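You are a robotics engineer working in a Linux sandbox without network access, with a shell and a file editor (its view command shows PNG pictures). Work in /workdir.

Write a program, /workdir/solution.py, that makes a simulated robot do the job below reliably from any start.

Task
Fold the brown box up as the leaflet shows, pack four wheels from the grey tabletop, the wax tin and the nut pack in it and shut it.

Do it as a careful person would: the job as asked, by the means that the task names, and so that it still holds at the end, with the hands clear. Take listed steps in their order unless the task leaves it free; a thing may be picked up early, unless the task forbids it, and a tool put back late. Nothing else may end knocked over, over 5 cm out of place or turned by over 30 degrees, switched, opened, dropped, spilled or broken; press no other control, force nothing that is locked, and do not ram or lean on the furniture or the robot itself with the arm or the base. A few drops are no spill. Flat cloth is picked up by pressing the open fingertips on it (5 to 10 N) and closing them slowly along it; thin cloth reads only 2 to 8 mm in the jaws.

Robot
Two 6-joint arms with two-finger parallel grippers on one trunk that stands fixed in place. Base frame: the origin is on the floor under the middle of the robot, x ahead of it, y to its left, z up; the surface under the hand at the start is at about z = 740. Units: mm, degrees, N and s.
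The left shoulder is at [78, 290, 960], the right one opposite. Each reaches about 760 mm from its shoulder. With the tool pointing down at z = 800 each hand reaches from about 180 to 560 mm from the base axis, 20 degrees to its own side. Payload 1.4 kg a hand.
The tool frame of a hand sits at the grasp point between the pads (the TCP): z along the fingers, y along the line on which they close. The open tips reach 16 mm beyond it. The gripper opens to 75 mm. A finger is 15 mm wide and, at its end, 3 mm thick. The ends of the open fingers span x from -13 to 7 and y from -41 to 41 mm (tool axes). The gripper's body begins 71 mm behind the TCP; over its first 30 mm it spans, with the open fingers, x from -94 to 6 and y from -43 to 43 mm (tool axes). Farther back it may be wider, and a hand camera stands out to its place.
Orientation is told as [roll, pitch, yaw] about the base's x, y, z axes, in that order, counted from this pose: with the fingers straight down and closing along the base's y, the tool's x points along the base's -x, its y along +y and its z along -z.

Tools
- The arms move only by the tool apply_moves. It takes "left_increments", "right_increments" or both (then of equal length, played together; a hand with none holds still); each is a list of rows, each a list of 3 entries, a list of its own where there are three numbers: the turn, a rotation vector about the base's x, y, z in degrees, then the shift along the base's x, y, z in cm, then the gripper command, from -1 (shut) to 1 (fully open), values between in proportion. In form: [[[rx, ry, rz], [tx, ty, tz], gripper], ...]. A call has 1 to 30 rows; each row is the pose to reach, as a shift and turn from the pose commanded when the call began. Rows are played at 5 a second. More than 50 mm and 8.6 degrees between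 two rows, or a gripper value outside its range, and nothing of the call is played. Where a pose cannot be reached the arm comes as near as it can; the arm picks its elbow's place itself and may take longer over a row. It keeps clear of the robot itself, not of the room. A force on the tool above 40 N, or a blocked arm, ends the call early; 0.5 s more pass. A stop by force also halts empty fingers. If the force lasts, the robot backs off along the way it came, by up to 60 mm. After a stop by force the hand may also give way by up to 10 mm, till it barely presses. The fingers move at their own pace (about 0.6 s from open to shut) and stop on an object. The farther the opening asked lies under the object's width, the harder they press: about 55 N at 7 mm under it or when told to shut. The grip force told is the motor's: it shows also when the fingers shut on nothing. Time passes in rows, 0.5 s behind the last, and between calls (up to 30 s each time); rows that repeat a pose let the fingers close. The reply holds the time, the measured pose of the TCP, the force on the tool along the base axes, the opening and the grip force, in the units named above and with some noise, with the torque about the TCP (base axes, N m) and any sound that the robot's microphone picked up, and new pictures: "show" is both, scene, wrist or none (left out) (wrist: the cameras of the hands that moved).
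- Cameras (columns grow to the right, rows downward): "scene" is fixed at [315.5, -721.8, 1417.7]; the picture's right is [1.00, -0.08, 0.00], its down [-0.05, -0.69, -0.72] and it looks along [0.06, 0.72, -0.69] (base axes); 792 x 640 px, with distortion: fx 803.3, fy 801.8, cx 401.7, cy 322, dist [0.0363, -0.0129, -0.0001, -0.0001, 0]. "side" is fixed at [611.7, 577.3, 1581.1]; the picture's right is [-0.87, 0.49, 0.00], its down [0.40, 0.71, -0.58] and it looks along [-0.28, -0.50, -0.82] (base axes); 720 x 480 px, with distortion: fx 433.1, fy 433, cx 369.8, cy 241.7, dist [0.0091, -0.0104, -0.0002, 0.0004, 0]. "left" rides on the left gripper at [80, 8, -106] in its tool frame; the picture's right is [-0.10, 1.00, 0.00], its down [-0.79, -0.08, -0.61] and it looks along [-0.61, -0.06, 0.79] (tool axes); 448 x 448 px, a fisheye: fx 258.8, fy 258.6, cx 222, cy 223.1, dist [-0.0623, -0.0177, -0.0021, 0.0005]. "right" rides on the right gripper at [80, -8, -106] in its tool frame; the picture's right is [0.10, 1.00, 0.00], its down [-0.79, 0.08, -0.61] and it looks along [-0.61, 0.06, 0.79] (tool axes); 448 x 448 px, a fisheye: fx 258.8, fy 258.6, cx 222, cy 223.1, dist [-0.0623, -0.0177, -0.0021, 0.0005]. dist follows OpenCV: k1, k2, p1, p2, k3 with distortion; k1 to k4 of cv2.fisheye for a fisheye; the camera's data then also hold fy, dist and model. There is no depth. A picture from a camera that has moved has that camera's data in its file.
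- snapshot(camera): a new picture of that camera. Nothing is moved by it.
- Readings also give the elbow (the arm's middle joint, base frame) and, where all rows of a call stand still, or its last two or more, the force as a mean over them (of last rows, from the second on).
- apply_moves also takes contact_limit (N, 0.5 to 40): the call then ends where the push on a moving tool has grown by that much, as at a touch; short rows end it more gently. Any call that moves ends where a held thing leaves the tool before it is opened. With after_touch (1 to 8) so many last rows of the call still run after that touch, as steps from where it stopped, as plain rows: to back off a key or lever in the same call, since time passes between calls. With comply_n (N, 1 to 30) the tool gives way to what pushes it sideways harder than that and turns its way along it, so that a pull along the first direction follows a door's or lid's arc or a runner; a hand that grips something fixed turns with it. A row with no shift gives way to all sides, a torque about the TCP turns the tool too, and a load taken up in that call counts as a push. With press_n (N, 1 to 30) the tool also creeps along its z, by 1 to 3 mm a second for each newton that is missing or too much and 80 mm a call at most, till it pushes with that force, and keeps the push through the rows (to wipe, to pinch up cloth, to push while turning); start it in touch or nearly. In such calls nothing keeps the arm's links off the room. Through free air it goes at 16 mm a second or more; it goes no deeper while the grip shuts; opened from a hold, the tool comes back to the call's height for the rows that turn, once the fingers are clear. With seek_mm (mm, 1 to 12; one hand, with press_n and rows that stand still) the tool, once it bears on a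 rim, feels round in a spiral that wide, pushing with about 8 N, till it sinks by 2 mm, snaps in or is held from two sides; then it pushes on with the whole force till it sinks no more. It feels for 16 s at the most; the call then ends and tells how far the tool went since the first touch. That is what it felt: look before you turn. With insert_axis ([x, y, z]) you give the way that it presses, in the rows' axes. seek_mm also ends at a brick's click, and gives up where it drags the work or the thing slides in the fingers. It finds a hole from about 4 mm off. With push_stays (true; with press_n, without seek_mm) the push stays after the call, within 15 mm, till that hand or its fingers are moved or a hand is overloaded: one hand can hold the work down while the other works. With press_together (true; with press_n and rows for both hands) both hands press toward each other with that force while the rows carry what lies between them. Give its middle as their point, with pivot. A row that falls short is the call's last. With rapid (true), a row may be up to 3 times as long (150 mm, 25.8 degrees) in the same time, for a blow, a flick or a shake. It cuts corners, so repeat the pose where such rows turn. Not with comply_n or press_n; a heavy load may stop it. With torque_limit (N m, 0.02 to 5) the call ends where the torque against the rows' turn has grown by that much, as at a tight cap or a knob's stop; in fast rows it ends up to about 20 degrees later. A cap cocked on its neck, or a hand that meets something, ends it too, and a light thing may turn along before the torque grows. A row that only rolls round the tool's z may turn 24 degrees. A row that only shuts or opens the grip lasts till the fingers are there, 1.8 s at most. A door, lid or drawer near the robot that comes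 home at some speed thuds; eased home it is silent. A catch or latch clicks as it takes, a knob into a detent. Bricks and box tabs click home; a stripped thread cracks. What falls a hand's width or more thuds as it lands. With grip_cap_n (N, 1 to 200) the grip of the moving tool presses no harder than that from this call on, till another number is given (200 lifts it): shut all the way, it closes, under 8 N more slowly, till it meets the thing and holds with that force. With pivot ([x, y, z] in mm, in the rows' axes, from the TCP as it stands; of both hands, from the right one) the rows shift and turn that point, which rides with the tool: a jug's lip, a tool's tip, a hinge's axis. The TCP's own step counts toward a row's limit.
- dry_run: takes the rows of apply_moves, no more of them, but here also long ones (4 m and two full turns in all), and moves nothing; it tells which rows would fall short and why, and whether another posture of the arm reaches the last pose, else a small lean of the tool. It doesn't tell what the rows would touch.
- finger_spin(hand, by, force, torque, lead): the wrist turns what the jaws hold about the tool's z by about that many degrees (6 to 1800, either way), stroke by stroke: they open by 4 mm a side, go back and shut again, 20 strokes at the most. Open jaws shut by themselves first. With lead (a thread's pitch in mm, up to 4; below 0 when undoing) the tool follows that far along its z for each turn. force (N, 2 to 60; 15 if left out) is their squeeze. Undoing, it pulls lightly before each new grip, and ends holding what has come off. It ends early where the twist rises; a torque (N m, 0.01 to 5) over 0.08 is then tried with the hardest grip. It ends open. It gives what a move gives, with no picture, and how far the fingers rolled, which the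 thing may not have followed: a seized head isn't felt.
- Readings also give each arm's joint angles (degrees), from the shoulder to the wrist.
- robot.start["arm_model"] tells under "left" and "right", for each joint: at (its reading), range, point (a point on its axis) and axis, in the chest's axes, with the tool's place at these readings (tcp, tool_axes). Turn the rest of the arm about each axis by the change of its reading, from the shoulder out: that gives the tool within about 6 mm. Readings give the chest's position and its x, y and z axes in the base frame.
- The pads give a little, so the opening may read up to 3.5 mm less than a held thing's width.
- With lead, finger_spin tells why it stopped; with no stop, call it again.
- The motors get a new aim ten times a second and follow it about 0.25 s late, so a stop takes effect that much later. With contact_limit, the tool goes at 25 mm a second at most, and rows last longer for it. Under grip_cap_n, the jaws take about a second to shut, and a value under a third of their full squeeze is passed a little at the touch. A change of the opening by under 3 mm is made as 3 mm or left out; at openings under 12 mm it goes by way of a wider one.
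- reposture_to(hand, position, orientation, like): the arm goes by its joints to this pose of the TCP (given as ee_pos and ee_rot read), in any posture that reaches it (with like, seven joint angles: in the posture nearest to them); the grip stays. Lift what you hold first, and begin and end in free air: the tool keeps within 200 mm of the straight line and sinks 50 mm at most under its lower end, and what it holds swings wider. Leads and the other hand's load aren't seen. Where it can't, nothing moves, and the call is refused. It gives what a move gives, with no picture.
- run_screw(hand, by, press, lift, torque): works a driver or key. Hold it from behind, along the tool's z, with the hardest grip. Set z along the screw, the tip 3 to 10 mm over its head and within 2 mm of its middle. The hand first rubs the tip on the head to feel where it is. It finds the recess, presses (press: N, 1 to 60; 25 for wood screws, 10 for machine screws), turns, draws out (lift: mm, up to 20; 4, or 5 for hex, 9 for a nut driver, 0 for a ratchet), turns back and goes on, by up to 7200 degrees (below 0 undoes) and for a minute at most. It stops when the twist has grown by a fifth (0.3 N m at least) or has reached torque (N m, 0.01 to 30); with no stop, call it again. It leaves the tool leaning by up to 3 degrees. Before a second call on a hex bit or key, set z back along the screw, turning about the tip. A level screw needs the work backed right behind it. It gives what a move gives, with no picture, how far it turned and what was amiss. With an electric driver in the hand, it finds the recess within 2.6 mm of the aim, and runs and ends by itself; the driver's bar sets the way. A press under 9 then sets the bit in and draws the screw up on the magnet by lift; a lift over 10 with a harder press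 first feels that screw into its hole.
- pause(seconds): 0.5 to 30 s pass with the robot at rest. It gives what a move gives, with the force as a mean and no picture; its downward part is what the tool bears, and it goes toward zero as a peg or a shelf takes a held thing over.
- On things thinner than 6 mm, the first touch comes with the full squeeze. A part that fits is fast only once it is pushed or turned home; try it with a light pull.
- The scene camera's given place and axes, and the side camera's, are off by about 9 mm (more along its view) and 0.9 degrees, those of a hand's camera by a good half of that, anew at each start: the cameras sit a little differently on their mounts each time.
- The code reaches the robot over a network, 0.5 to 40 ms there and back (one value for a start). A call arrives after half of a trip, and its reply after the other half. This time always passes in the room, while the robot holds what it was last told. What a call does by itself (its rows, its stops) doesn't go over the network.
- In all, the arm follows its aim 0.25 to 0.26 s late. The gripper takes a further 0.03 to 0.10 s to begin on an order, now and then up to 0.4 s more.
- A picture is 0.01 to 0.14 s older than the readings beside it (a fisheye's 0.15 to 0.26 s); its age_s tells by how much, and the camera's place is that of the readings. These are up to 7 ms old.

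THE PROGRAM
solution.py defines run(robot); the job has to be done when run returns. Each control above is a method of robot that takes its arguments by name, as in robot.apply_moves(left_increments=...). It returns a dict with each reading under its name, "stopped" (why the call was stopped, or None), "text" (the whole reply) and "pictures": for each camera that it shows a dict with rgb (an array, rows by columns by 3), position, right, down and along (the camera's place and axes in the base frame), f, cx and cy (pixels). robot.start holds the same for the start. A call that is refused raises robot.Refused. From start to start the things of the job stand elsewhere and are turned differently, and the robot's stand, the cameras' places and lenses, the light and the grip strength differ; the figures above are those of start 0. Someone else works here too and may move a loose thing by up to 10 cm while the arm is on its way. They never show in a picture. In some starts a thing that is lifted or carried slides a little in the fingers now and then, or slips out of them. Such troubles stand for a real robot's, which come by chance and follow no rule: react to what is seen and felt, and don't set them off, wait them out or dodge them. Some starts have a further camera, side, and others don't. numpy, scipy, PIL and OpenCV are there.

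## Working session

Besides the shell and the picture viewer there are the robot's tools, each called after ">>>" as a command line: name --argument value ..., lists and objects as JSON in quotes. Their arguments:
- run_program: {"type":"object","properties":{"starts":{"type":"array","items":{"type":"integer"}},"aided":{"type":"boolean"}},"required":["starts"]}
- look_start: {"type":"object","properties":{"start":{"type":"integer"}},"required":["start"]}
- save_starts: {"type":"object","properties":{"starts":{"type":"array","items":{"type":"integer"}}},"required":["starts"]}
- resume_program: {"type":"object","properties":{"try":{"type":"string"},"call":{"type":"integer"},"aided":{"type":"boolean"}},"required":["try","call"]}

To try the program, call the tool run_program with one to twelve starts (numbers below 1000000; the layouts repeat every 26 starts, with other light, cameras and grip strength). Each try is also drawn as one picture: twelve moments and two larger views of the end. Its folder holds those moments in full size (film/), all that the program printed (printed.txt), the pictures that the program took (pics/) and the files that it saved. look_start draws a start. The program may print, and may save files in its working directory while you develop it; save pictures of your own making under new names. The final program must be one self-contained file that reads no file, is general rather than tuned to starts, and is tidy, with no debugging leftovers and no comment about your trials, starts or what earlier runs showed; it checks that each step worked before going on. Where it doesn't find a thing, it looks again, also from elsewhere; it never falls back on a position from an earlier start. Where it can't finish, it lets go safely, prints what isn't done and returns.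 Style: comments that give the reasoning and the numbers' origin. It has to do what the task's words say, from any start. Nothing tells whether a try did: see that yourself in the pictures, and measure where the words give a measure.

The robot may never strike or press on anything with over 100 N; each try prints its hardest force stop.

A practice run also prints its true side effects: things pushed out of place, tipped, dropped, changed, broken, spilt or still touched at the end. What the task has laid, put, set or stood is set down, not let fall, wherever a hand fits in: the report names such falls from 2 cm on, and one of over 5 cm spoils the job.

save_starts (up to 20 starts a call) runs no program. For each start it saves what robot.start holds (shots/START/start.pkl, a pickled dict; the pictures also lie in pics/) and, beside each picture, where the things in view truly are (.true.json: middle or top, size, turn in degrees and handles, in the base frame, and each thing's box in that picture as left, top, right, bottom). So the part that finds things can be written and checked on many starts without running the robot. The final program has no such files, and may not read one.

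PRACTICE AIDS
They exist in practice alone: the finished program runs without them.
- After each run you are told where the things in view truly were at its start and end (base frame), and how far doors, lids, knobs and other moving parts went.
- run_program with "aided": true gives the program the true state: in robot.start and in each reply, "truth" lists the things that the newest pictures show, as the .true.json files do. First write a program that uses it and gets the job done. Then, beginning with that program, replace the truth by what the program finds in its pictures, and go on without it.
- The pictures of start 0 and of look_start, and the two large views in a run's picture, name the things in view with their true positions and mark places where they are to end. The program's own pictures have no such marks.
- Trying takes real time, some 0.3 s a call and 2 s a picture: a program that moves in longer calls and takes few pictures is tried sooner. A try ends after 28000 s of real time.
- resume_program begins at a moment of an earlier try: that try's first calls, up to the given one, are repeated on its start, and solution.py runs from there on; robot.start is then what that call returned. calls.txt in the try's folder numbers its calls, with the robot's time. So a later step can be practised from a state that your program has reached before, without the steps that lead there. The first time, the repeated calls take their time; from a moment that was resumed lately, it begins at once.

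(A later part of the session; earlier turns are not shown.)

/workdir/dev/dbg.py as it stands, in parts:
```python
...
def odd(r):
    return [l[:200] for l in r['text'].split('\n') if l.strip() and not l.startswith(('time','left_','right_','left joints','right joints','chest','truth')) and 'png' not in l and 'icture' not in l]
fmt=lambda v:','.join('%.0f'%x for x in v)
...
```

```bash
cd /workdir
sed -i "s/('time','left_'/('time','stops so far','left_'/" dev/dbg.py; grep -n "stops so far" runs/053_start23/printed.txt | head -2;  for s in 4 7 23 12 22 5; do echo "--- $s"; sed 's/ stops so far.*//' runs/053_start$s/printed.txt | grep -E '^==|OBS|trying|FAILED|  box|resync|heard|  set|  pick|while' | cut -c1-170 | head -70; done
```

```text
227:  8 roll_front:1464 l -65,28,23 d 0,0,0 F 1,-1,2 w32  stops so far: 1, the hardest at 40 N stopped in row 1 (left hand): the force on the tool passed its limit at 40 N (the readings are from after the stop); the commanded pose is now the measured one
229:  8 let_go:943 r 41,-121,94 d 0,-3,-3 F -1,0,-2 w22  stops so far: 1, the hardest at 40 N
--- 4
== 0 find the flat box (real 0)
  box [431.  -63.1  13.1] true (436.0, -60.0, 741.0, 14.0, 0) errors [ 0.4 -0.5  0.6 -0.3 -0.9 -3.5] [-1.4  0.2 -0.2  2.8 -0.4  3.9]
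== 1 make room for folding (real 61)
  pick wheel 378,160 0,340,20,75
  set wheel 410,240 err 3,2 z 754.0 tilt 0 short -1.1 slid 0,0,0
  pick wheel 261,159 0,290,20,75
  set wheel 290,340 err 1,3 z 754.0 tilt 0 short -1.5 slid 0,0,0
  pick wax tin 416,-335 0,350,20,75
  set wax tin 415,-410 err 13,8 z 753.0 tilt 0 short 0.4 slid 0,0,0
  pick nut pack 284,-326 1,279,20,75
  set nut pack 335,-450 err 11,6 z 751.0 tilt 0 short -0.0 slid 0,0,0
== 2 slide the flat box into place (real 281)
  1 OBS 338,-45,13 -> 360,-51,9 err [-4.9 -1.6 -0.7] 99% 
== 3 fold the right side up (real 334)
  2 OBS 360,-51,9 -> 360,-52,9 err [-5.2 -1.7 -0.6] 100% sR=42/43
  3 OBS 385,-55,0 -> 378,-46,2 err [-6.  -2.3 -1.2] 100% 
  4 OBS 378,-46,2 -> 380,-54,1 err [-5.3 -1.9 -0.3] 100% sR=81/83 beR=2/-3
== 4 fold the left side up (real 528)
  5 OBS 380,-54,1 -> 383,-57,0 err [-5.4 -2.4 -0.8] 100% sL=80/82
== 5 fold the right front ear in (real 645)
  6 OBS 383,-57,0 -> 383,-58,1 err [-4.7 -2.2 -0.4] 100% feR=87/86
== 6 fold the left front ear in (real 718)
  7 OBS 383,-58,1 -> 383,-58,0 err [-5.5 -3.  -0.5] 100% feL=85/87
== 7 fold and lock the front wall (real 781)
  8 OBS 430,-70,-50 -> 430,-60,-49 err [-4.7 -1.5 -0.2] 100% 
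  resync right [-0.1  1.   3.6]
  8 fold_front:1479 l -78,0,52 d 2,-5,0 F 1,-1,26 w0  heard: click, click
  resync left [1.2 2.3 2. ]
  9 OBS 437,-67,-51 -> 437,-68,-51 err [-4.3 -1.7 -0.4] 100% F=89/89 T=85/86 I=95/93
== 8 fold the right back ear in (real 989)
  10 OBS 345,-85,0 -> 347,-87,0 err [-5.9 -0.3 -0.8] 100% 
  11 OBS 347,-87,0 -> 347,-88,0 err [-5.6 -0.7 -0.8] 100% beR=85/88
== 9 fold the left back ear in (real 1111)
  12 OBS 347,-88,0 -> 347,-87,0 err [-5.7 -0.4 -0.8] 100% beL=89/91
== 10 raise the back wall and the lid (real 1179)
  13 OBS 350,15,-50 -> 349,17,-50 err [-3.7 -0.3 -0.6] 100% 
  14 OBS 365,0,-80 -> 363,-0,-80 err [-4.3 -1.5 -0.9] 99% 
  15 OBS 363,-0,-80 -> 360,4,-80 err [-4.3 -2.6 -0.6] 100% B=38/36
== 11 fold the right wing (real 1351)
  16 OBS 490,-27,-112 -> 488,-25,-113 err [-4.1 -4.6 -1. ] 94% 
trying again, since a move was stopped: stopped in row 2 (left hand): the force on the tool passed its limit at 40 N (the readings are from after the stop); the commanded
  17 OBS 488,-25,-113 -> 487,-24,-113 err [-4.3 -5.  -1.3] 100% wR=90/91
== 12 fold the left wing (real 1528)
  18 OBS 450,-15,-127 -> 450,-14,-127 err [-5.  -3.2 -0.6] 96% 
trying again, since a move was stopped: stopped in row 2 (left hand): the force on the tool passed its limit at 40 N (the readings are from after the stop); the commanded
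  19 OBS 450,-14,-127 -> 449,-14,-126 err [-5.3 -3.2 -1. ] 100% wL=88/90
== 13 fold the lid's flap (real 1648)
  20 OBS 385,-15,-75 -> 388,-18,-75 err [-3.5 -2.6 -0.7] 91% 
  21 OBS 388,-18,-75 -> 386,-14,-74 err [-3.5 -3.1 -1.5] 99% fl=72/69
== 14 turn the box for packing (real 1757)
  22 OBS 370,-20,-40 -> 368,-22,-40 err [-3.7 -2.3 -1.3] 99% T=85/79 I=95/100
== 15 pack the wheels, the wax tin and the nut pack (real 1789)
  pick wheel 408,243 0,350,20,75
  set wheel 358,-90 err 7,3 z 757.0 tilt 0 short 3.4 slid -2,0,1
  pick wheel 305,254 0,320,20,75
  set wheel 305,-46 err 4,2 z 757.0 tilt 0 short 2.9 slid -5,1,2
  pick wheel 297,338 0,40,20,75
  set wheel 433,-1 err 2,4 z 757.0 tilt 0 short 2.3 slid -4,1,2
  pick wheel 481,314 4,10,20,75
  set wheel 381,43 err 1,3 z 757.0 tilt 0 short 2.8 slid -4,1,2
  pick wax tin 415,-410 0,340,20,75
  set wax tin 347,-5 err 3,1 z 756.0 tilt 0 short 1.6 slid 1,-0,-0
  pick nut pack 333,-454 0,332,20,75
  set nut pack 396,-46 err 2,-1 z 754.0 tilt 0 short -0.6 slid -5,1,2
== 16 turn the box for shutting (real 1997)
  23 OBS 425,-25,-116 -> 425,-24,-115 err [-5.  -3.5 -1.4] 100% T=85/78 I=95/100
== 17 shut the lid (real 2044)
  24 OBS 425,-24,-115 -> 426,-24,-115 err [-3.8 -3.1 -1.2] 100% B=87/87 L=92/93
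--- 7
== 0 find the flat box (real 0)
  box [331.2 -48.9 -15.7] true (331.0, -49.0, 741.0, -15.0, 0) errors [ 0.1  0.3 -0.6  0.5  0.5 -1.2] [-0.5  0.2 -0.6  1.   0.1  1. ]
== 1 make room for folding (real 66)
  pick wheel 420,197 0,340,20,75
  set wheel 390,380 err -2,-2 z 754.0 tilt 0 short 0.3 slid 0,0,0
  pick wheel 300,189 0,320,20,75
  set wheel 290,380 err -2,-2 z 754.0 tilt 0 short 1.0 slid 0,0,0
  pick nut pack 388,-297 0,373,20,75
  set nut pack 395,-410 err 2,8 z 751.0 tilt 0 short -0.6 slid 0,0,0
  pick wax tin 297,-270 0,40,20,75
trying again, since the wax tin is no longer where it was seen
  pick wax tin 330,-308 0,0,20,75
  set wax tin 335,-470 err 4,2 z 753.0 tilt 0 short -1.6 slid 0,0,0
== 2 slide the flat box into place (real 306)
  1 OBS 403,-45,-16 -> 394,-34,-17 err [-0.5 -0.4 -0.4] 98% 
== 3 fold the right side up (real 369)
  2 OBS 394,-34,-17 -> 395,-32,-17 err [-0.1 -0.6  0.2] 99% sR=44/46
  3 OBS 385,-55,0 -> 387,-49,-1 err [ 0.3 -0.6 -0.6] 99% sR=81/84
  4 OBS 387,-49,-1 -> 385,-51,0 err [-0.6 -0.2  0.2] 99% sR=81/83 beR=4/-2
== 4 fold the left side up (real 581)
  5 OBS 385,-51,0 -> 395,-56,-0 err [-0.9 -0.3 -0.1] 98% sL=79/82 beR=2/-2
== 5 fold the right front ear in (real 711)
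  6 OBS 395,-56,-0 -> 395,-56,0 err [-0.6 -0.3  0. ] 100% feR=86/88
== 6 fold the left front ear in (real 790)
  7 OBS 395,-56,0 -> 396,-56,-0 err [-0.4 -0.8 -0.1] 100% feL=86/86
== 7 fold and lock the front wall (real 853)
  8 OBS 430,-70,-50 -> 431,-63,-49 err [-0.6  0.  -0.1] 99% 
  8 fold_front:1479 l -78,0,52 d 1,-2,-1 F -4,-1,24 w0  heard: click, click
  9 OBS 436,-71,-51 -> 434,-70,-51 err [-1.3 -1.  -0.2] 100% F=88/89 T=85/88 I=95/91
== 8 fold the right back ear in (real 1093)
  10 OBS 345,-85,0 -> 347,-87,0 err [-0.8 -0.   0. ] 98% 
  11 OBS 347,-87,0 -> 347,-87,0 err [-0.7  0.   0. ] 98% beR=88/91
== 9 fold the left back ear in (real 1224)
  12 OBS 347,-87,0 -> 347,-87,0 err [-0.6  0.2  0. ] 100% beL=88/90
== 10 raise the back wall and the lid (real 1292)
  13 OBS 350,15,-50 -> 346,17,-50 err [-0.4  0.1  0.4] 99% 
  14 OBS 365,0,-80 -> 361,2,-80 err [-1.   0.7 -0.1] 100% 
trying again, since a move was stopped: stopped in row 2 (left hand): the force on the tool passed its limit at 40 N (the readings are from after the stop); the commanded
  15 OBS 361,2,-80 -> 360,7,-80 err [-0.9  0.3  0.2] 99% B=37/37
== 11 fold the right wing (real 1497)
  16 OBS 490,-27,-112 -> 486,-29,-113 err [-1.3 -1.3 -0.5] 100% 
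trying again, since a move was stopped: stopped in row 2 (left hand): the force on the tool passed its limit at 40 N (the readings are from after the stop); the commanded
  17 OBS 486,-29,-113 -> 485,-26,-113 err [-0.5 -0.5 -0.4] 100% wR=89/91
== 12 fold the left wing (real 1656)
  18 OBS 450,-15,-127 -> 451,-15,-126 err [ 0.2 -1.5 -0.5] 100% 
  19 OBS 451,-15,-126 -> 449,-14,-126 err [ 0.5 -0.3 -0.8] 100% wL=87/90
== 13 fold the lid's flap (real 1786)
  20 OBS 385,-15,-75 -> 385,-14,-75 err [-0.   0.1  0.3] 98% 
trying again, since a move was stopped: stopped in row 2 (left hand): the force on the tool passed its limit at 40 N (the readings are from after the stop); the commanded
  21 OBS 385,-14,-75 -> 379,-7,-74 err [ 0.2 -0.5 -0.2] 98% fl=68/70
== 14 turn the box for packing (real 1890)
  22 OBS 370,-20,-40 -> 368,-21,-40 err [ 0.3  0.4 -0.4] 99% 
== 15 pack the wheels, the wax tin and the nut pack (real 1925)
  pick wheel 422,295 0,0,20,75
  set wheel 358,-89 err -3,1 z 757.0 tilt 0 short 3.0 slid -3,-1,1
  pick wheel 387,381 0,10,20,75
  set wheel 306,-46 err -2,3 z 757.0 tilt 0 short 1.8 slid -5,-0,2
  pick wheel 329,301 0,330,20,75
  set wheel 434,-0 err -2,1 z 757.0 tilt 0 short 2.1 slid -3,-1,1
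  pick wheel 301,371 0,40,20,75
  set wheel 382,44 err -2,-1 z 757.0 tilt 0 short 2.6 slid 1,0,-0
  pick wax tin 338,-470 0,330,20,75
  set wax tin 348,-4 err -2,-0 z 756.0 tilt 0 short 0.9 slid -5,-0,2
  pick nut pack 395,-407 0,342,20,75
  set nut pack 398,-45 err -5,-1 z 754.0 tilt 0 short 1.1 slid -5,0,2
== 16 turn the box for shutting (real 2162)
  23 OBS 425,-25,-116 -> 426,-25,-115 err [-0.2 -0.6 -0.4] 97% T=85/81
== 17 shut the lid (real 2210)
  24 OBS 426,-25,-115 -> 426,-24,-115 err [ 0.3  0.4 -0.2] 99% B=87/88 L=92/94
--- 23
== 0 find the flat box (real 0)
  box [363.7  28.6 -32. ] true (374.0, 26.0, 741.0, -32.0, 0) errors [-0.8  0.5  0.   3.4 -0.1  2.6] [-0.8  0.1 -0.1  2.6 -1.2 -1.5]
== 1 make room for folding (real 68)
  pick wheel 507,337 7,10,42,75
  set wheel 350,400 err 13,-5 z 754.0 tilt 0 short 0.3 slid 3,0,-2
  pick wax tin 587,-301 0,0,20,75
  set wax tin 435,-470 err 11,6 z 753.0 tilt 0 short -0.5 slid 0,0,0
  pick nut pack 442,-375 0,333,20,75
  set nut pack 355,-410 err 10,5 z 751.0 tilt 0 short -0.3 slid 0,0,0
== 2 slide the flat box into place (real 240)
  1 OBS 440,-45,-32 -> 424,-23,-32 err [-9.6  2.8  0.7] 100% 
== 3 fold the right side up (real 299)
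  2 OBS 424,-23,-32 -> 426,-20,-31 err [-10.1   3.3   0.7] 99% sR=44/46
  3 OBS 385,-55,0 -> 389,-48,-1 err [-9.9  3.9  0.4] 86% 
  4 OBS 389,-48,-1 -> 385,-51,-0 err [-10.3   3.5  -0.3] 90% sR=80/83 beR=2/-2
== 4 fold the left side up (real 515)
  5 OBS 385,-51,-0 -> 394,-54,-1 err [-9.5  3.   0.2] 100% sL=79/81
== 5 fold the right front ear in (real 639)
  6 OBS 394,-54,-1 -> 395,-55,-1 err [-9.4  3.3  0.5] 100% feR=87/77
== 6 fold the left front ear in (real 716)
  7 OBS 395,-55,-1 -> 395,-54,-1 err [-10.2   2.7   0.4] 99% feL=83/86 feR=88/77
== 7 fold and lock the front wall (real 787)
  8 OBS 430,-70,-50 -> 429,-58,-49 err [-9.9  4.5  0. ] 97% feR=89/77
trying again, since a move was stopped: stopped in row 1 (left hand): the force on the tool passed its limit at 40 N (the readings are from after the stop); the commanded
  resync right [1.7 1.  3. ]
  resync left [1.5 0.6 3.7]
  9 OBS 439,-65,-51 -> 445,-77,-52 err [-11.4   4.3   0.2] 92% F=94/52 T=8/57 I=7/29 sR=82/83
  10 OBS 430,-70,-50 -> 435,-68,-51 err [-11.1   5.1   0.4] 93% F=93/52 T=9/57 I=8/29
  11 OBS 432,-69,-50 -> 292,76,-18 err [-114.9  -79.6  -77.8] 5% F=130/48 T=85/34 I=95/55 sL=88/81 feL=90/83 sR=89/83 feR=93/83
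== 8 fold the right back ear in (real 1260)
trying again, since a move was stopped: left hand out of reach, approached as far as the arm can: row 1 (row 1: the arm would meet the robot's body; short by 5.0 mm and 0
  resync left [ 2.7 -3.  -0.1]
  12 OBS 292,76,-18 -> 345,195,8 err [-70.1  40.1 -55.4] 24% F=130/49 T=85/34 I=95/55 sL=88/81 feL=90/83 sR=89/83 feR=91/83 beR=-1/?
trying again, since the left hand missed the front wall
  13 OBS 345,195,8 -> 423,186,52 err [-22.6  36.2 -18.3] 15% F=130/48 T=85/34 I=95/55 sL=87/70 feL=89/84 feR=92/83 beR=-1/?
trying again, since the left hand missed the front wall
  14 OBS 423,186,52 -> 453,177,70 err [ 6.9 28.3  0.8] 33% F=131/43 T=85/35 I=95/54 sL=87/70 feL=89/84 feR=91/83 beR=-1/?
trying again, since the left hand missed the front wall
  15 OBS 453,177,70 -> 451,179,68 err [ 6.4 29.6  0.2] 32% F=131/44 T=85/35 I=95/54 sL=87/70 feL=89/84 feR=91/83 beR=-0/-1
FAILED fold the right back ear in it did not work in 4 tries
--- 12
== 0 find the flat box (real 0)
  box [ 301.3 -171.6   -4.2] true (305.0, -173.0, 741.0, -4.0, 0) errors [ 0.   0.3 -0.1  1.8  2.3  2.1] [ 0.  -0.4  0.3  0.6 -0.6 -1.2]
== 1 make room for folding (real 64)
  pick wheel 431,71 0,330,20,75
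  set wheel 310,260 err 5,-5 z 754.0 tilt 0 short -0.3 slid 0,0,0
  pick wheel 392,200 0,340,20,75
  set wheel 410,240 err 7,-5 z 754.0 tilt 0 short -1.8 slid 0,0,0
  pick wheel 299,48 0,310,20,75
  set wheel 370,340 err 6,-6 z 754.0 tilt 0 short -1.7 slid 0,0,0
  pick wheel 249,177 0,290,20,75
  set wheel 290,380 err 7,-5 z 754.0 tilt 0 short -0.2 slid 0,0,0
  pick nut pack 483,-401 0,376,20,75
  set nut pack 435,-470 err 1,0 z 751.0 tilt 0 short -1.4 slid 0,0,0
== 2 slide the flat box into place (real 325)
  1 OBS 376,-45,-4 -> 363,-88,-7 err [-3.9  2.3 -0.3] 99% 
  2 OBS 383,-45,-7 -> 386,-57,-11 err [-3.4  2.   0.3] 98% 
== 3 fold the right side up (real 435)
  3 OBS 386,-57,-11 -> 386,-57,-10 err [-3.   1.7  0.5] 98% sR=40/43
  4 OBS 385,-55,0 -> 394,-58,-3 err [-3.   2.2 -0. ] 98% 
  5 OBS 394,-58,-3 -> 394,-59,-2 err [-3.1  2.   0.2] 98% sR=80/84 beR=5/-3
== 4 fold the left side up (real 636)
  6 OBS 394,-59,-2 -> 397,-65,-2 err [-3.   1.4  0.6] 100% sL=78/82 beR=3/-3
== 5 fold the right front ear in (real 759)
  7 OBS 397,-65,-2 -> 398,-65,-2 err [-3.3  2.1  0. ] 100% feR=83/85 beR=2/-3
== 6 fold the left front ear in (real 823)
  8 OBS 398,-65,-2 -> 398,-65,-2 err [-3.   1.4 -0.1] 100% feL=85/87 beR=1/-3
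== 7 fold and lock the front wall (real 885)
  9 OBS 430,-70,-50 -> 431,-65,-49 err [-3.6  2.5  0.7] 100% beR=1/-3
  10 OBS 437,-70,-51 -> 450,71,-20 err [-10.1  40.3 -55.6] 9% F=87/90 T=85/71 I=95/108
== 8 fold the right back ear in (real 1149)
trying again, since the left hand missed the front wall
  10 let_go:943 l -79,25,76 d 0,-2,1 F 1,-0,-2 w22  heard: thud
  11 OBS 450,71,-20 -> 414,146,22 err [-82.3  79.4 -44.9] 18% F=85/90 T=85/71 I=95/108 beR=1/?
trying again, since the left hand missed the front wall
  12 OBS 414,146,22 -> 493,70,66 err [-4.1  1.7  0.1] 96% T=85/71 I=95/108 beR=1/?
  13 OBS 345,-85,0 -> 368,55,34 err [-26.  -16.7   0.9] 59% F=87/52 T=85/48 I=95/65 feL=90/86 feR=90/85
trying again, since the right hand does not reach [566. -14. 830.]
  14 OBS 368,55,34 -> 386,65,35 err [-7.2 -8.6  1.6] 37% F=87/52 T=85/48 I=95/65 feL=90/85 feR=90/85 beR=0/?
trying again, since the left hand missed the front wall
  15 OBS 386,65,35 -> 412,83,33 err [-2.6 -4.5  2. ] 49% F=87/31 T=85/38 I=95/53 sL=86/82 feL=90/84 feR=91/84 beR=-0/?
FAILED fold the right back ear in it did not work in 4 tries
--- 22
== 0 find the flat box (real 0)
  box [ 440.4 -148.7  -12.7] true (453.0, -149.0, 741.0, -13.0, 0) errors [-0.9  0.5  0.1  3.9 -0.5  1.6] [-0.1  0.   0.2  3.2 -0.6 -1.8]
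== 1 make room for folding (real 67)
  pick wheel 346,85 0,320,20,75
  set wheel 330,240 err 14,-2 z 754.0 tilt 0 short -1.3 slid 0,0,0
  pick wheel 427,210 0,350,20,75
  set wheel 430,260 err 14,-3 z 754.0 tilt 0 short 0.5 slid 0,0,0
  pick wheel 514,78 0,310,20,75
  set wheel 390,340 err 14,-3 z 754.0 tilt 0 short -1.6 slid 0,0,0
  pick wheel 514,220 2,10,42,75
  set wheel 290,340 err 13,-2 z 754.0 tilt 0 short 1.1 slid 3,0,-2
  pick wax tin 334,-374 0,340,20,75
  set wax tin 335,-470 err 16,3 z 753.0 tilt 0 short 0.6 slid 0,0,0
== 2 slide the flat box into place (real 317)
  1 OBS 396,-45,-13 -> 409,-70,-13 err [-14.4   1.2   0.6] 100% 
== 3 fold the right side up (real 378)
  2 OBS 409,-70,-13 -> 407,-69,-13 err [-13.6   0.8   0.6] 99% sR=42/44
  3 OBS 385,-55,0 -> 393,-57,-4 err [-14.1   1.    0.4] 99% beR=2/7
  4 OBS 393,-57,-4 -> 391,-59,-2 err [-14.6   0.6  -0. ] 100% sR=81/83 beR=1/-3
== 4 fold the left side up (real 587)
  5 OBS 391,-59,-2 -> 394,-64,-3 err [-13.6   0.6   0.7] 100% sL=79/82
== 5 fold the right front ear in (real 715)
  6 OBS 394,-64,-3 -> 395,-65,-3 err [-14.4   1.2  -0.1] 100% feR=87/87
== 6 fold the left front ear in (real 789)
  7 OBS 395,-65,-3 -> 395,-65,-3 err [-13.7   1.    0.6] 100% feL=73/75
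== 7 fold and lock the front wall (real 852)
  8 OBS 430,-70,-50 -> 431,-64,-49 err [-14.1   1.4   0.8] 100% 
  8 fold_front:1479 l -78,0,52 d 0,-2,-3 F -0,-1,23 w0  heard: click, click
  9 OBS 441,-71,-52 -> 440,-72,-53 err [-12.7   1.9  -0.1] 100% F=89/89 T=85/84 I=95/95
== 8 fold the right back ear in (real 1078)
  10 OBS 345,-85,0 -> 346,-91,-0 err [-13.2   1.6  -0.3] 100% 
  11 OBS 346,-91,-0 -> 345,-92,-0 err [-13.7   0.9  -0.1] 100% beR=86/90
== 9 fold the left back ear in (real 1216)
  12 OBS 345,-92,-0 -> 345,-92,0 err [-13.9   1.3   0. ] 100% beL=89/92 beR=86/90
== 10 raise the back wall and the lid (real 1284)
  13 OBS 350,15,-50 -> 347,16,-50 err [-13.8   1.3   0.2] 100% beR=85/90
  14 OBS 365,0,-80 -> 362,1,-80 err [-13.6   1.4   0.6] 100% T=85/80 I=95/100 beR=85/90
  15 OBS 362,1,-80 -> 360,6,-80 err [-14.3   0.2   0.8] 95% T=85/80 B=38/37 beR=85/89
== 11 fold the right wing (real 1486)
  16 OBS 490,-27,-112 -> 483,-29,-112 err [-15.5  -1.3   0.8] 97% T=85/80 I=95/100 beR=85/89
trying again, since a move was stopped: stopped in row 2 (left hand): the force on the tool passed its limit at 40 N (the readings are from after the stop); the commanded
  resync left [ 0.9 -2.5  2.1]
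  17 OBS 483,-29,-112 -> 482,-27,-113 err [-14.6  -0.7   0. ] 94% T=85/80 I=95/99 beR=85/89 wR=90/91
== 12 fold the left wing (real 1653)
  18 OBS 450,-15,-127 -> 449,-15,-127 err [-15.2   0.3  -0. ] 96% T=85/80 I=95/100 beR=85/89
  19 OBS 449,-15,-127 -> 448,-14,-126 err [-15.4   0.8   0.6] 98% T=85/80 I=95/99 wL=87/90 beR=85/89
== 13 fold the lid's flap (real 1785)
  20 OBS 385,-15,-75 -> 389,-19,-75 err [-13.4  -0.2   0.7] 90% T=85/80 I=95/100 beR=85/89
  21 OBS 389,-19,-75 -> 384,-15,-75 err [-13.7  -0.2   0.3] 96% T=85/80 I=95/99 fl=11/70 beR=85/89
  22 OBS 385,-15,-75 -> 385,-16,-75 err [-13.1  -1.4   0.2] 93% T=85/80 I=95/100 beR=85/89
trying again, since the right hand missed the lid flap
  23 OBS 385,-16,-75 -> 382,-13,-75 err [-13.1  -0.7   0. ] 96% T=85/80 I=95/99 fl=11/72 beR=85/89
  24 OBS 385,-15,-75 -> 383,-15,-75 err [-13.   -2.   -0.1] 86% T=85/80 I=95/101 beR=85/89
trying again, since the right hand missed the lid flap
  25 OBS 383,-15,-75 -> 380,-10,-76 err [-13.3  -0.4   0.3] 82% T=85/79 I=95/100 B=36/32 fl=2/72 beR=85/89
  26 OBS 385,-15,-75 -> 384,-16,-75 err [-12.8  -1.8   0.7] 70% T=85/80 I=95/101 beR=85/89
trying again, since the right hand missed the lid flap
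  27 OBS 384,-16,-75 -> 384,-17,-75 err [-13.   -1.6  -0.4] 79% T=85/79 I=95/100 B=36/31 fl=1/72 beR=85/89
FAILED fold the lid's flap it did not work in 4 tries
--- 5
== 0 find the flat box (real 0)
  box [441.1  30.9  -7. ] true (439.0, 23.0, 741.0, -8.0, 0) errors [-1.4  0.7 -1.3  2.  -0.2 -4.1] [ 1.6 -0.7  0.7 -2.6  0.5 -3.4]
== 1 make room for folding (real 62)
  pick wheel 519,431 13,0,32,75
  set wheel 290,340 err -1,-8 z 754.0 tilt 0 short 1.0 slid 2,0,-1
  pick wax tin 410,-248 0,10,20,75
  set wax tin 415,-410 err -11,-9 z 753.0 tilt 0 short -0.0 slid 0,0,0
  pick nut pack 626,-220 1,402,32,75
  set nut pack 355,-490 err -14,-8 z 751.0 tilt 0 short -0.5 slid 3,0,-2
== 2 slide the flat box into place (real 228)
  1 OBS 383,-45,-7 -> 408,-17,-7 err [3.5 7.3 1.3] 100% 
  2 OBS 382,-45,-7 -> 386,-37,-7 err [3.1 7.9 1.4] 99% 
== 3 fold the right side up (real 334)
  3 OBS 386,-37,-7 -> 386,-37,-6 err [3.5 7.4 1.1] 99% sR=40/44
  4 OBS 385,-55,0 -> 389,-47,-0 err [3.7 7.3 0.8] 100% beR=3/7
  5 OBS 389,-47,-0 -> 387,-51,0 err [4.1 7.  1. ] 100% sR=80/83 beR=1/-3
== 4 fold the left side up (real 533)
  6 OBS 387,-51,0 -> 394,-53,-1 err [3.8 6.9 1.1] 100% sL=79/82
== 5 fold the right front ear in (real 651)
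  7 OBS 394,-53,-1 -> 396,-54,1 err [4.3 6.9 0.7] 100% feR=70/72
== 6 fold the left front ear in (real 726)
  8 OBS 396,-54,1 -> 396,-54,1 err [4.4 7.  0.7] 100% feL=83/85
== 7 fold and lock the front wall (real 787)
  9 OBS 430,-70,-50 -> 431,-67,-50 err [3.8 9.2 1.2] 100% 
  10 OBS 440,-70,-51 -> 438,-74,-52 err [2.7 8.6 1.1] 99% F=8/0 T=2/68 I=65/0 sL=78/81 feL=86/85 sR=79/82 feR=90/72
  11 OBS 430,-70,-50 -> 431,-72,-51 err [3.2 9.1 1.4] 98% F=8/0 T=2/68 I=64/0 feR=90/72
  12 OBS 431,-73,-51 -> 430,-74,-51 err [2.5 8.9 1.3] 99% F=8/1 T=1/65 I=64/1 sL=78/80 sR=80/82 feR=90/72
  13 OBS 430,-70,-50 -> 430,-73,-51 err [3.2 9.2 1.5] 98% F=8/0 T=1/65 I=63/1 feR=90/72
  14 OBS 431,-73,-51 -> 428,-74,-51 err [2.8 8.9 1.3] 99% F=8/1 T=2/66 I=64/1 sL=78/80 sR=80/83 feR=90/72
  15 OBS 430,-70,-50 -> 430,-71,-50 err [2.7 8.9 0.7] 99% F=7/0 T=2/66 I=64/1 feR=90/72
  16 OBS 432,-74,-51 -> 430,-74,-51 err [2.6 8.9 1.3] 100% F=8/1 T=1/68 I=68/1 sL=78/80 feL=86/85 sR=80/82 feR=90/72
FAILED fold and lock the front wall it did not work in 4 tries
```

```bash
cd /workdir && P(){ sed 's/ stops so far: [0-9]*, the hardest at [0-9]* N//' runs/053_start$1/printed.txt | awk "/^== $2 /,/^== $3 /" | cut -c1-${4:-150}; }; echo ---12; P 12 7 8 | grep -v -E 'look_at|observe:'; echo ---4;  P 4 7 8 | grep -v -E 'look_at|observe:' | tail -32
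```

```text
---12
== 7 fold and lock the front wall (real 885)
  8 take_side:1309 r 15,-124,75 d 2,-0,-1 F -7,-2,-0 w37 
  8 take_side:1310 r 15,-116,26 d 0,0,-1 F -0,0,1 w37 
  8 take_side:1311 r 15,-116,26 d -0,1,-1 F 0,0,3 w2 
  8 take_side:1311 r 15,-115,25 d -0,0,-0 F -3,-1,1 w2 
  8 raise_fron:1431 r 15,-109,25 d 0,-1,0 F -4,-2,1 w2 
  8 carry_box:1255 r -39,-89,25 d 1,1,-1 F 3,0,-2 w2 
  9 OBS 430,-70,-50 -> 431,-65,-49 err [-3.6  2.5  0.7] 100% beR=1/-3
  9 tip_box:1273 r 23,-114,46 d 2,1,-3 F -2,-2,0 w2 
  9 raise_fron:1437 l -200,25,17 d 0,1,0 F -1,0,4 w0 
  9 raise_fron:1438 l -155,25,14 d -4,1,-3 F -3,1,4 w0 
  9 raise_fron:1440 r 17,-114,25 d 4,2,-2 F 5,1,5 w2 
  9 raise_fron:1441 l -149,25,21 d 1,3,3 F -2,1,-3 w0 
  9 raise_fron:1442 l -80,25,78 d 5,1,4 F -3,-0,-1 w43 
  9 roll_front:1462 r 12,-116,25 d 4,2,-2 F 2,3,3 w2 
  9 roll_front:1463 l -75,25,93 d 5,-1,4 F -3,-1,-2 w43 
  9 roll_front:1463 l -75,25,93 d 5,-0,7 F -1,-0,-2 w43 
  9 roll_front:1463 l -75,25,93 d 5,-2,5 F -3,-0,1 w43 
  9 roll_front:1463 l -75,25,93 d 2,-1,3 F -2,-1,-1 w43 
  9 roll_front:1463 l -67,25,90 d -8,-1,-11 F -5,0,2 w52 
  9 roll_front:1463 l -67,25,90 d -8,-1,-11 F -5,-0,3 w52 
  9 roll_front:1463 l -67,25,90 d -7,-1,-11 F -5,1,0 w52 
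  9 roll_front:1463 l -67,25,90 d -6,1,-8 F -6,0,-2 w52 
  9 roll_front:1463 l -60,25,87 d -7,1,-5 F -9,1,3 w57 
  9 roll_front:1463 l -60,25,87 d -5,1,-5 F -7,-1,3 w57 
  9 roll_front:1463 l -60,25,87 d -5,1,-5 F -8,1,2 w56 
  9 roll_front:1463 l -60,25,87 d -4,1,-5 F -8,-0,4 w56 
  9 roll_front:1463 l -53,25,81 d -4,1,-3 F -9,1,3 w57 
  9 roll_front:1463 l -47,25,75 d -4,1,-4 F -11,-1,5 w57 
  9 roll_front:1463 l -43,25,67 d -5,1,-1 F -9,1,5 w53 
  9 roll_front:1463 l -41,25,59 d -6,1,3 F -12,-0,8 w48 
  9 roll_front:1463 l -41,25,59 d -5,1,1 F -10,0,8 w48 
  9 roll_front:1463 l -40,25,50 d 9,1,5 F -10,0,9 w46 
  9 roll_front:1463 l -40,25,50 d 9,1,5 F -7,2,9 w46 
  9 roll_front:1463 l -40,25,50 d 9,1,4 F -7,1,9 w46 
  9 roll_front:1463 l -40,25,50 d 9,1,4 F -4,1,8 w46 
  9 roll_front:1463 l -41,25,42 d 6,0,8 F -9,0,10 w43 
  9 roll_front:1463 l -41,25,42 d 6,0,7 F -7,1,10 w43 
  9 roll_front:1463 l -41,25,42 d 6,1,5 F -8,1,10 w43 
  9 roll_front:1463 l -41,25,42 d 5,0,3 F -5,1,11 w43 
  9 roll_front:1463 l -44,25,34 d 5,0,-3 F -6,1,8 w39 
  9 roll_front:1464 l -83,25,24 d 2,1,2 F -8,-0,8 w34 
  9 roll_front:1464 l -83,25,15 d 2,-2,-11 F -6,-0,4 w31 
  9 roll_front:1464 l -83,25,15 d 2,-2,-11 F -1,1,4 w31 
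  9 roll_front:1464 l -83,25,15 d 1,-2,-11 F -6,-1,2 w31 
  9 roll_front:1464 l -83,25,15 d 1,-2,-10 F 3,1,2 w31 
  9 roll_front:1466 l -83,25,17 d 2,-2,-11 F 1,2,-2 w23 
  9 roll_front:1466 l -83,25,17 d 1,-2,-10 F -2,0,-2 w16 
  9 roll_front:1466 l -83,25,17 d 2,-1,-11 F 4,0,1 w8 
  9 roll_front:1468 l -83,25,17 d 2,-1,-11 F 4,-0,0 w8 
  9 roll_front:1469 l -83,25,17 d -3,-3,-17 F 3,0,20 w8 
  9 roll_front:1470 l -83,25,17 d -1,0,-11 F 2,-1,-0 w8 
  9 fold_front:1477 r 29,-117,72 d 0,-0,-2 F -1,1,-3 w30 
  9 fold_front:1477 r 147,-311,220 d -1,-1,-1 F 2,3,2 w75 
  9 fold_front:1478 l -83,25,87 d -4,1,-5 F -1,0,-2 w35 
  9 fold_front:1479 l -79,-0,65 d 4,-3,-0 F -5,-2,1 w9 
  9 fold_front:1479 l -78,0,49 d 5,-3,-0 F 1,-0,1 w9 
  9 fold_front:1479 l -78,0,52 d -4,-4,-39 F -2,-1,10 w9 
  9 fold_front:1480 l -78,0,52 d -3,-4,-39 F -1,-1,12 w9 
  9 fold_front:1481 l -78,0,102 d 2,-1,-5 F 9,1,-1 w9 
  9 fold_front:1481 l -317,69,220 d 1,1,0 F 4,2,1 w75 
  10 OBS 437,-70,-51 -> 450,71,-20 err [-10.1  40.3 -55.6] 9% F=87/90 T=85/71 I=95/108
SAVED s8 t 564.3
== 8 fold the right back ear in (real 1149)
---4
  8 roll_front:1463 l -43,25,67 d -1,0,-1 F -7,-0,4 w54 
  8 roll_front:1463 l -41,25,59 d -2,0,2 F -8,1,6 w49 
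  8 roll_front:1463 l -40,25,50 d 3,1,5 F -8,0,7 w46 
  8 roll_front:1463 l -41,25,42 d 3,1,8 F -8,-1,9 w42 
  8 roll_front:1463 l -41,25,42 d 3,1,7 F -6,0,10 w42 
  8 roll_front:1463 l -41,25,42 d 2,1,1 F -7,1,10 w42 
  8 roll_front:1463 l -44,25,34 d 2,0,-2 F -10,-1,9 w40 
  8 roll_front:1464 l -83,25,24 d 1,1,4 F -3,-0,9 w35 
  8 roll_front:1464 l -83,25,15 d -0,-2,-9 F -6,1,8 w31 
  8 roll_front:1464 l -83,25,15 d -0,-1,-9 F -4,-0,5 w31 
  8 roll_front:1464 l -83,25,15 d 0,-1,-9 F -0,0,4 w31 
  8 roll_front:1464 l -83,25,15 d -0,-1,-9 F -1,1,2 w31 
  8 roll_front:1466 l -83,25,17 d 2,-1,-10 F 1,-0,-1 w24 
  8 roll_front:1466 l -83,25,17 d 2,-1,-10 F 2,2,-0 w16 
  8 roll_front:1466 l -83,25,17 d 2,-1,-10 F -0,1,0 w8 
  8 roll_front:1468 l -83,25,17 d 2,-1,-10 F 1,0,0 w9 
  8 roll_front:1469 l -83,25,17 d -4,-3,-15 F 3,0,22 w9 
  8 roll_front:1470 l -83,25,17 d 1,-1,-10 F 3,0,-1 w8 
  8 fold_front:1477 r 30,-120,72 d 3,-2,-6 F 0,-0,-2 w30 
  8 fold_front:1477 r 151,-311,220 d 1,-0,-4 F 2,3,-0 w72 
  resync right [-0.1  1.   3.6]
  8 fold_front:1478 l -83,25,87 d -1,-1,-5 F -2,1,-4 w36 
  8 fold_front:1479 l -79,-0,65 d 1,-4,-4 F -4,-1,1 w0 
  8 fold_front:1479 l -78,0,49 d 1,-4,7 F 6,-0,5 w0 
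  8 fold_front:1479 l -78,0,52 d 2,-5,0 F 1,-1,26 w0  heard: click, click
  8 fold_front:1480 l -78,0,52 d 2,-5,0 F 1,-0,26 w0 
  8 fold_front:1481 l -78,0,102 d 0,-3,-4 F 0,-1,-1 w0 
  8 fold_front:1481 l -316,66,220 d 1,-2,-2 F 4,3,2 w75 
  resync left [1.2 2.3 2. ]
  9 OBS 437,-67,-51 -> 437,-68,-51 err [-4.3 -1.7 -0.4] 100% F=89/89 T=85/86 I=95/93
SAVED s8 t 513.4
== 8 fold the right back ear in (real 989)
```

View /workdir/runs/053_start7/film.png

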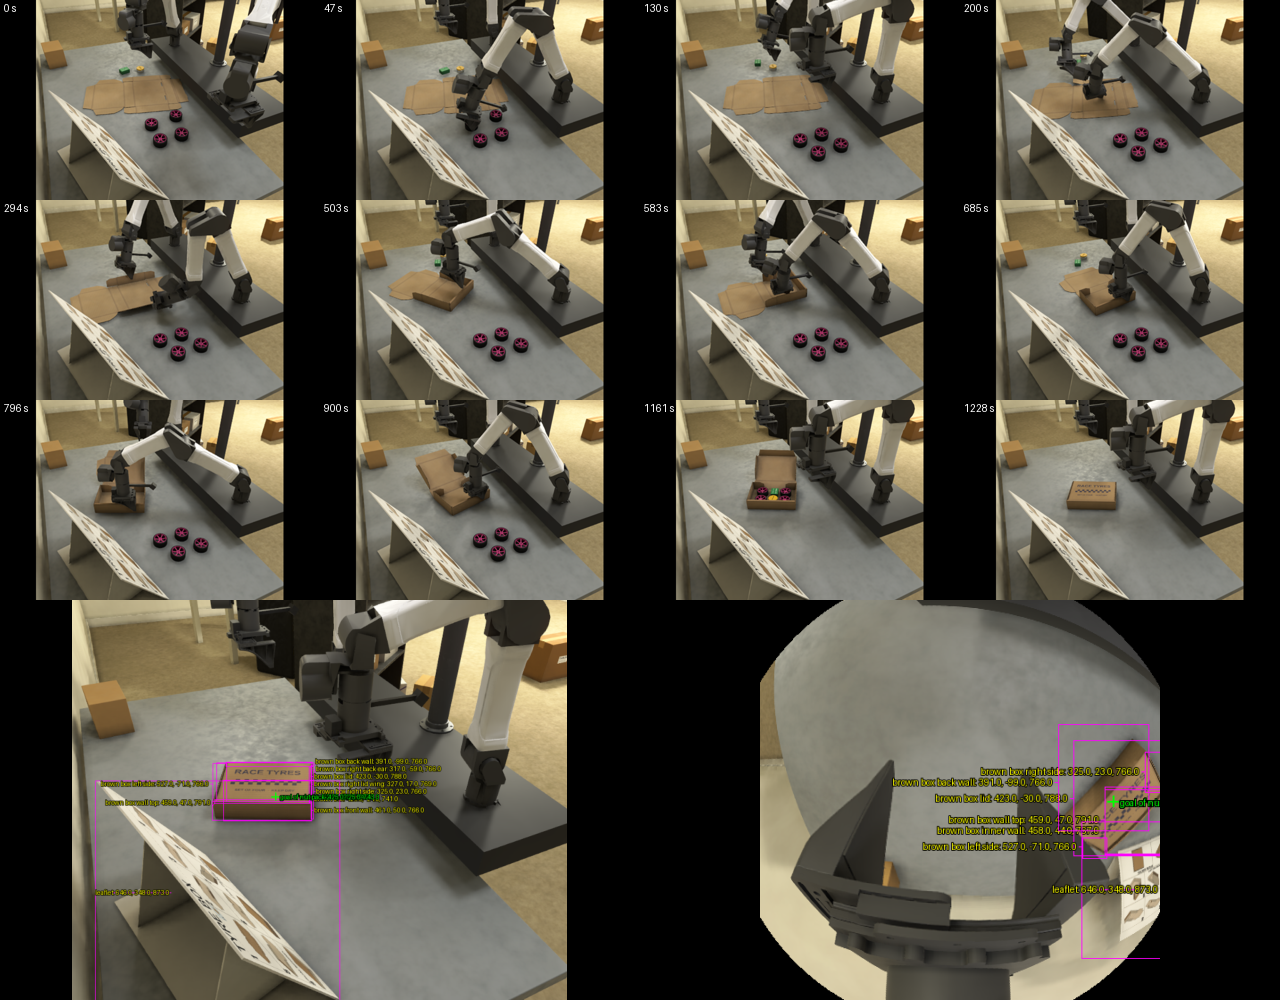

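```bash
cd /workdir && ls runs/053_start12/film; grep -n -E "^ *(2[5-9][0-9])" runs/053_start12/calls.txt | cut -c1-200 | sed -n 1,45p; P(){ sed 's/ stops so far: [0-9]*, the hardest at [0-9]* N//' runs/053_start$1/printed.txt | awk "/^== $2 /,/^== $3 /" | cut -c1-${4:-150}; }; echo ---7;  P 7 10 12 | grep -v -E 'look_at|observe:' | tail -48
```

```text
00_0s.png
01_34s.png
02_81s.png
03_122s.png
04_189s.png
05_251s.png
06_348s.png
07_435s.png
08_505s.png
09_579s.png
10_639s.png
11_700s.png
250:250 500.0 s apply_moves
251:251 500.7 s apply_moves
252:252 501.9 s apply_moves
253:253 502.7 s apply_moves
254:254 504.1 s apply_moves
255:255 505.4 s apply_moves
256:256 506.1 s apply_moves
257:257 506.9 s apply_moves
258:258 507.6 s apply_moves
259:259 508.8 s apply_moves
260:260 510.7 s apply_moves
261:261 511.9 s apply_moves
262:262 513.2 s apply_moves
263:263 515.1 s apply_moves
264:264 516.5 s apply_moves
265:265 518.2 s apply_moves
266:266 521.3 s apply_moves
267:267 523.4 s apply_moves
268:268 525.5 s apply_moves
269:269 529.2 s apply_moves
270:270 529.9 s reposture_to
271:271 531.7 s apply_moves
272:272 536.4 s apply_moves
273:273 537.7 s apply_moves
274:274 539.4 s apply_moves
275:275 543.1 s apply_moves
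276:276 545.4 s apply_moves
277:277 548.5 s apply_moves
278:278 549.2 s reposture_to
279:279 549.3 s snapshot
280:280 549.3 s snapshot
281:281 553.0 s apply_moves
282:282 556.4 s apply_moves
283:283 559.5 s apply_moves
284:284 562.3 s apply_moves
285:285 564.3 s pause
286:286 569.0 s apply_moves
287:287 570.3 s apply_moves
288:288 572.5 s apply_moves
289:289 574.3 s apply_moves
290:290 578.9 s apply_moves
291:291 578.9 s snapshot
292:292 579.0 s snapshot
293:293 581.5 s apply_moves
294:294 583.6 s apply_moves
---7
  12 take_box_t:1289 l -80,25,85 d 0,-0,-1 F 2,1,-2 w36 
  12 take_box_t:1289 l -196,86,220 d 0,-0,1 F 2,1,-1 w73 
  13 OBS 350,15,-50 -> 346,17,-50 err [-0.4  0.1  0.4] 99% 
  13 hold_front:1280 l -79,-68,56 d 2,-1,-0 F -0,0,2 w40 
  13 hold_front:1281 l -78,-68,16 d -1,-1,-0 F 2,0,2 w40 
  13 hold_front:1282 l -78,-68,16 d -1,-1,-1 F 2,-1,2 w9 
  13 hold_front:1282 l -79,-69,15 d -0,-0,-0 F 0,1,2 w9 
  13 carry_box:1255 l -78,-16,15 d -2,-2,-0 F -2,-1,1 w9 
  14 OBS 365,0,-80 -> 361,2,-80 err [-1.   0.7 -0.1] 100% 
  14 tip_box:1273 l -83,-65,16 d -4,-2,-1 F 3,1,-2 w9 
  14 raise_lid:1499 r 279,-10,132 d -3,-1,-2 F 5,4,-2 w75 
  14 raise_lid:1500 r 279,-10,132 d -3,-1,-1 F 2,1,-0 w2 
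  14 raise_lid:1500 r 276,-11,131 d -1,-0,1 F 5,2,-1 w2 
  14 raise_lid:1501 l -77,-65,15 d -3,-2,-0 F -4,-1,1 w9 
  14 bear_down:1298 l -35,-25,16 d -5,-3,-3 F -2,1,16 w9 
  14 raise_lid:1503 r 81,-10,223 d -1,2,4 F 3,-2,-3 w2 
  14 raise_lid:1504 r 246,-10,150 d 0,3,-0 F -5,-3,-2 w2 
  14 raise_lid:1508 r 281,-27,182 d 0,1,1 F -0,-0,-2 w40 
  14 raise_lid:1508 r 364,-136,220 d 1,-1,1 F 3,3,2 w74 
  14 raise_lid:1509 l -87,-71,22 d 0,0,0 F 1,1,1 w19  stopped in row 2 (left hand): the force on the tool passed its limit at 40 N (the readings are f
trying again, since a move was stopped: stopped in row 2 (left hand): the force on the tool passed its limit at 40 N (the readings are from after the 
  14 let_go:944 r 364,-136,220 d -0,-0,0 F 1,-1,0 w74 
  14 let_go:943 l -84,-69,82 d -4,-1,-1 F -0,-0,-2 w39 
  14 let_go:944 l -227,-32,220 d -2,-1,-1 F 2,2,1 w74 
  15 OBS 361,2,-80 -> 360,7,-80 err [-0.9  0.3  0.2] 99% B=37/37
SAVED s11 t 745.8
== 11 fold the right wing (real 1497)
  15 hold_front:1280 l -78,-68,56 d -2,-2,1 F 0,1,1 w40 
  15 hold_front:1281 l -78,-68,16 d -0,-2,-1 F -1,-0,1 w40 
  15 hold_front:1282 l -78,-68,16 d -1,-2,-2 F -0,-0,2 w9 
  15 hold_front:1282 l -79,-70,14 d 0,0,0 F 1,1,3 w9 
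  15 carry_box:1255 l -48,105,14 d -0,-3,1 F -3,-5,1 w9 
  16 OBS 490,-27,-112 -> 486,-29,-113 err [-1.3 -1.3 -0.5] 100% 
  16 bear_down:1298 l -35,-25,16 d -0,-4,-3 F 1,-0,17 w9 
  16 fold_wing:1524 r 207,-127,111 d 2,0,-0 F 1,1,2 w72 
  16 fold_wing:1525 r 207,-127,111 d -10,10,10 F 1,-2,4 w3 
  16 fold_wing:1526 r 172,-84,140 d 3,-13,-3 F -1,-0,2 w2 
  16 fold_wing:1527 r 159,-107,150 d 5,-5,-4 F -1,1,-0 w2 
  16 fold_wing:1529 r 190,-107,213 d -1,-1,1 F 0,-0,-2 w30 
  16 fold_wing:1529 r 399,-47,220 d 0,-2,-2 F -0,-2,-0 w72 
  16 fold_wing:1530 l -86,-75,23 d 0,0,0 F 0,2,1 w17  stopped in row 2 (left hand): the force on the tool passed its limit at 40 N (the readings are f
trying again, since a move was stopped: stopped in row 2 (left hand): the force on the tool passed its limit at 40 N (the readings are from after the 
  16 let_go:944 r 399,-47,220 d -0,-0,-1 F 0,0,-0 w72 
  16 let_go:943 l -84,-74,83 d -2,-1,-2 F 1,-0,-2 w37 
  16 let_go:944 l -155,-276,220 d -0,-1,-2 F 0,5,2 w75 
  17 OBS 486,-29,-113 -> 485,-26,-113 err [-0.5 -0.5 -0.4] 100% wR=89/91
SAVED s12 t 822.2
== 12 fold the left wing (real 1656)
```

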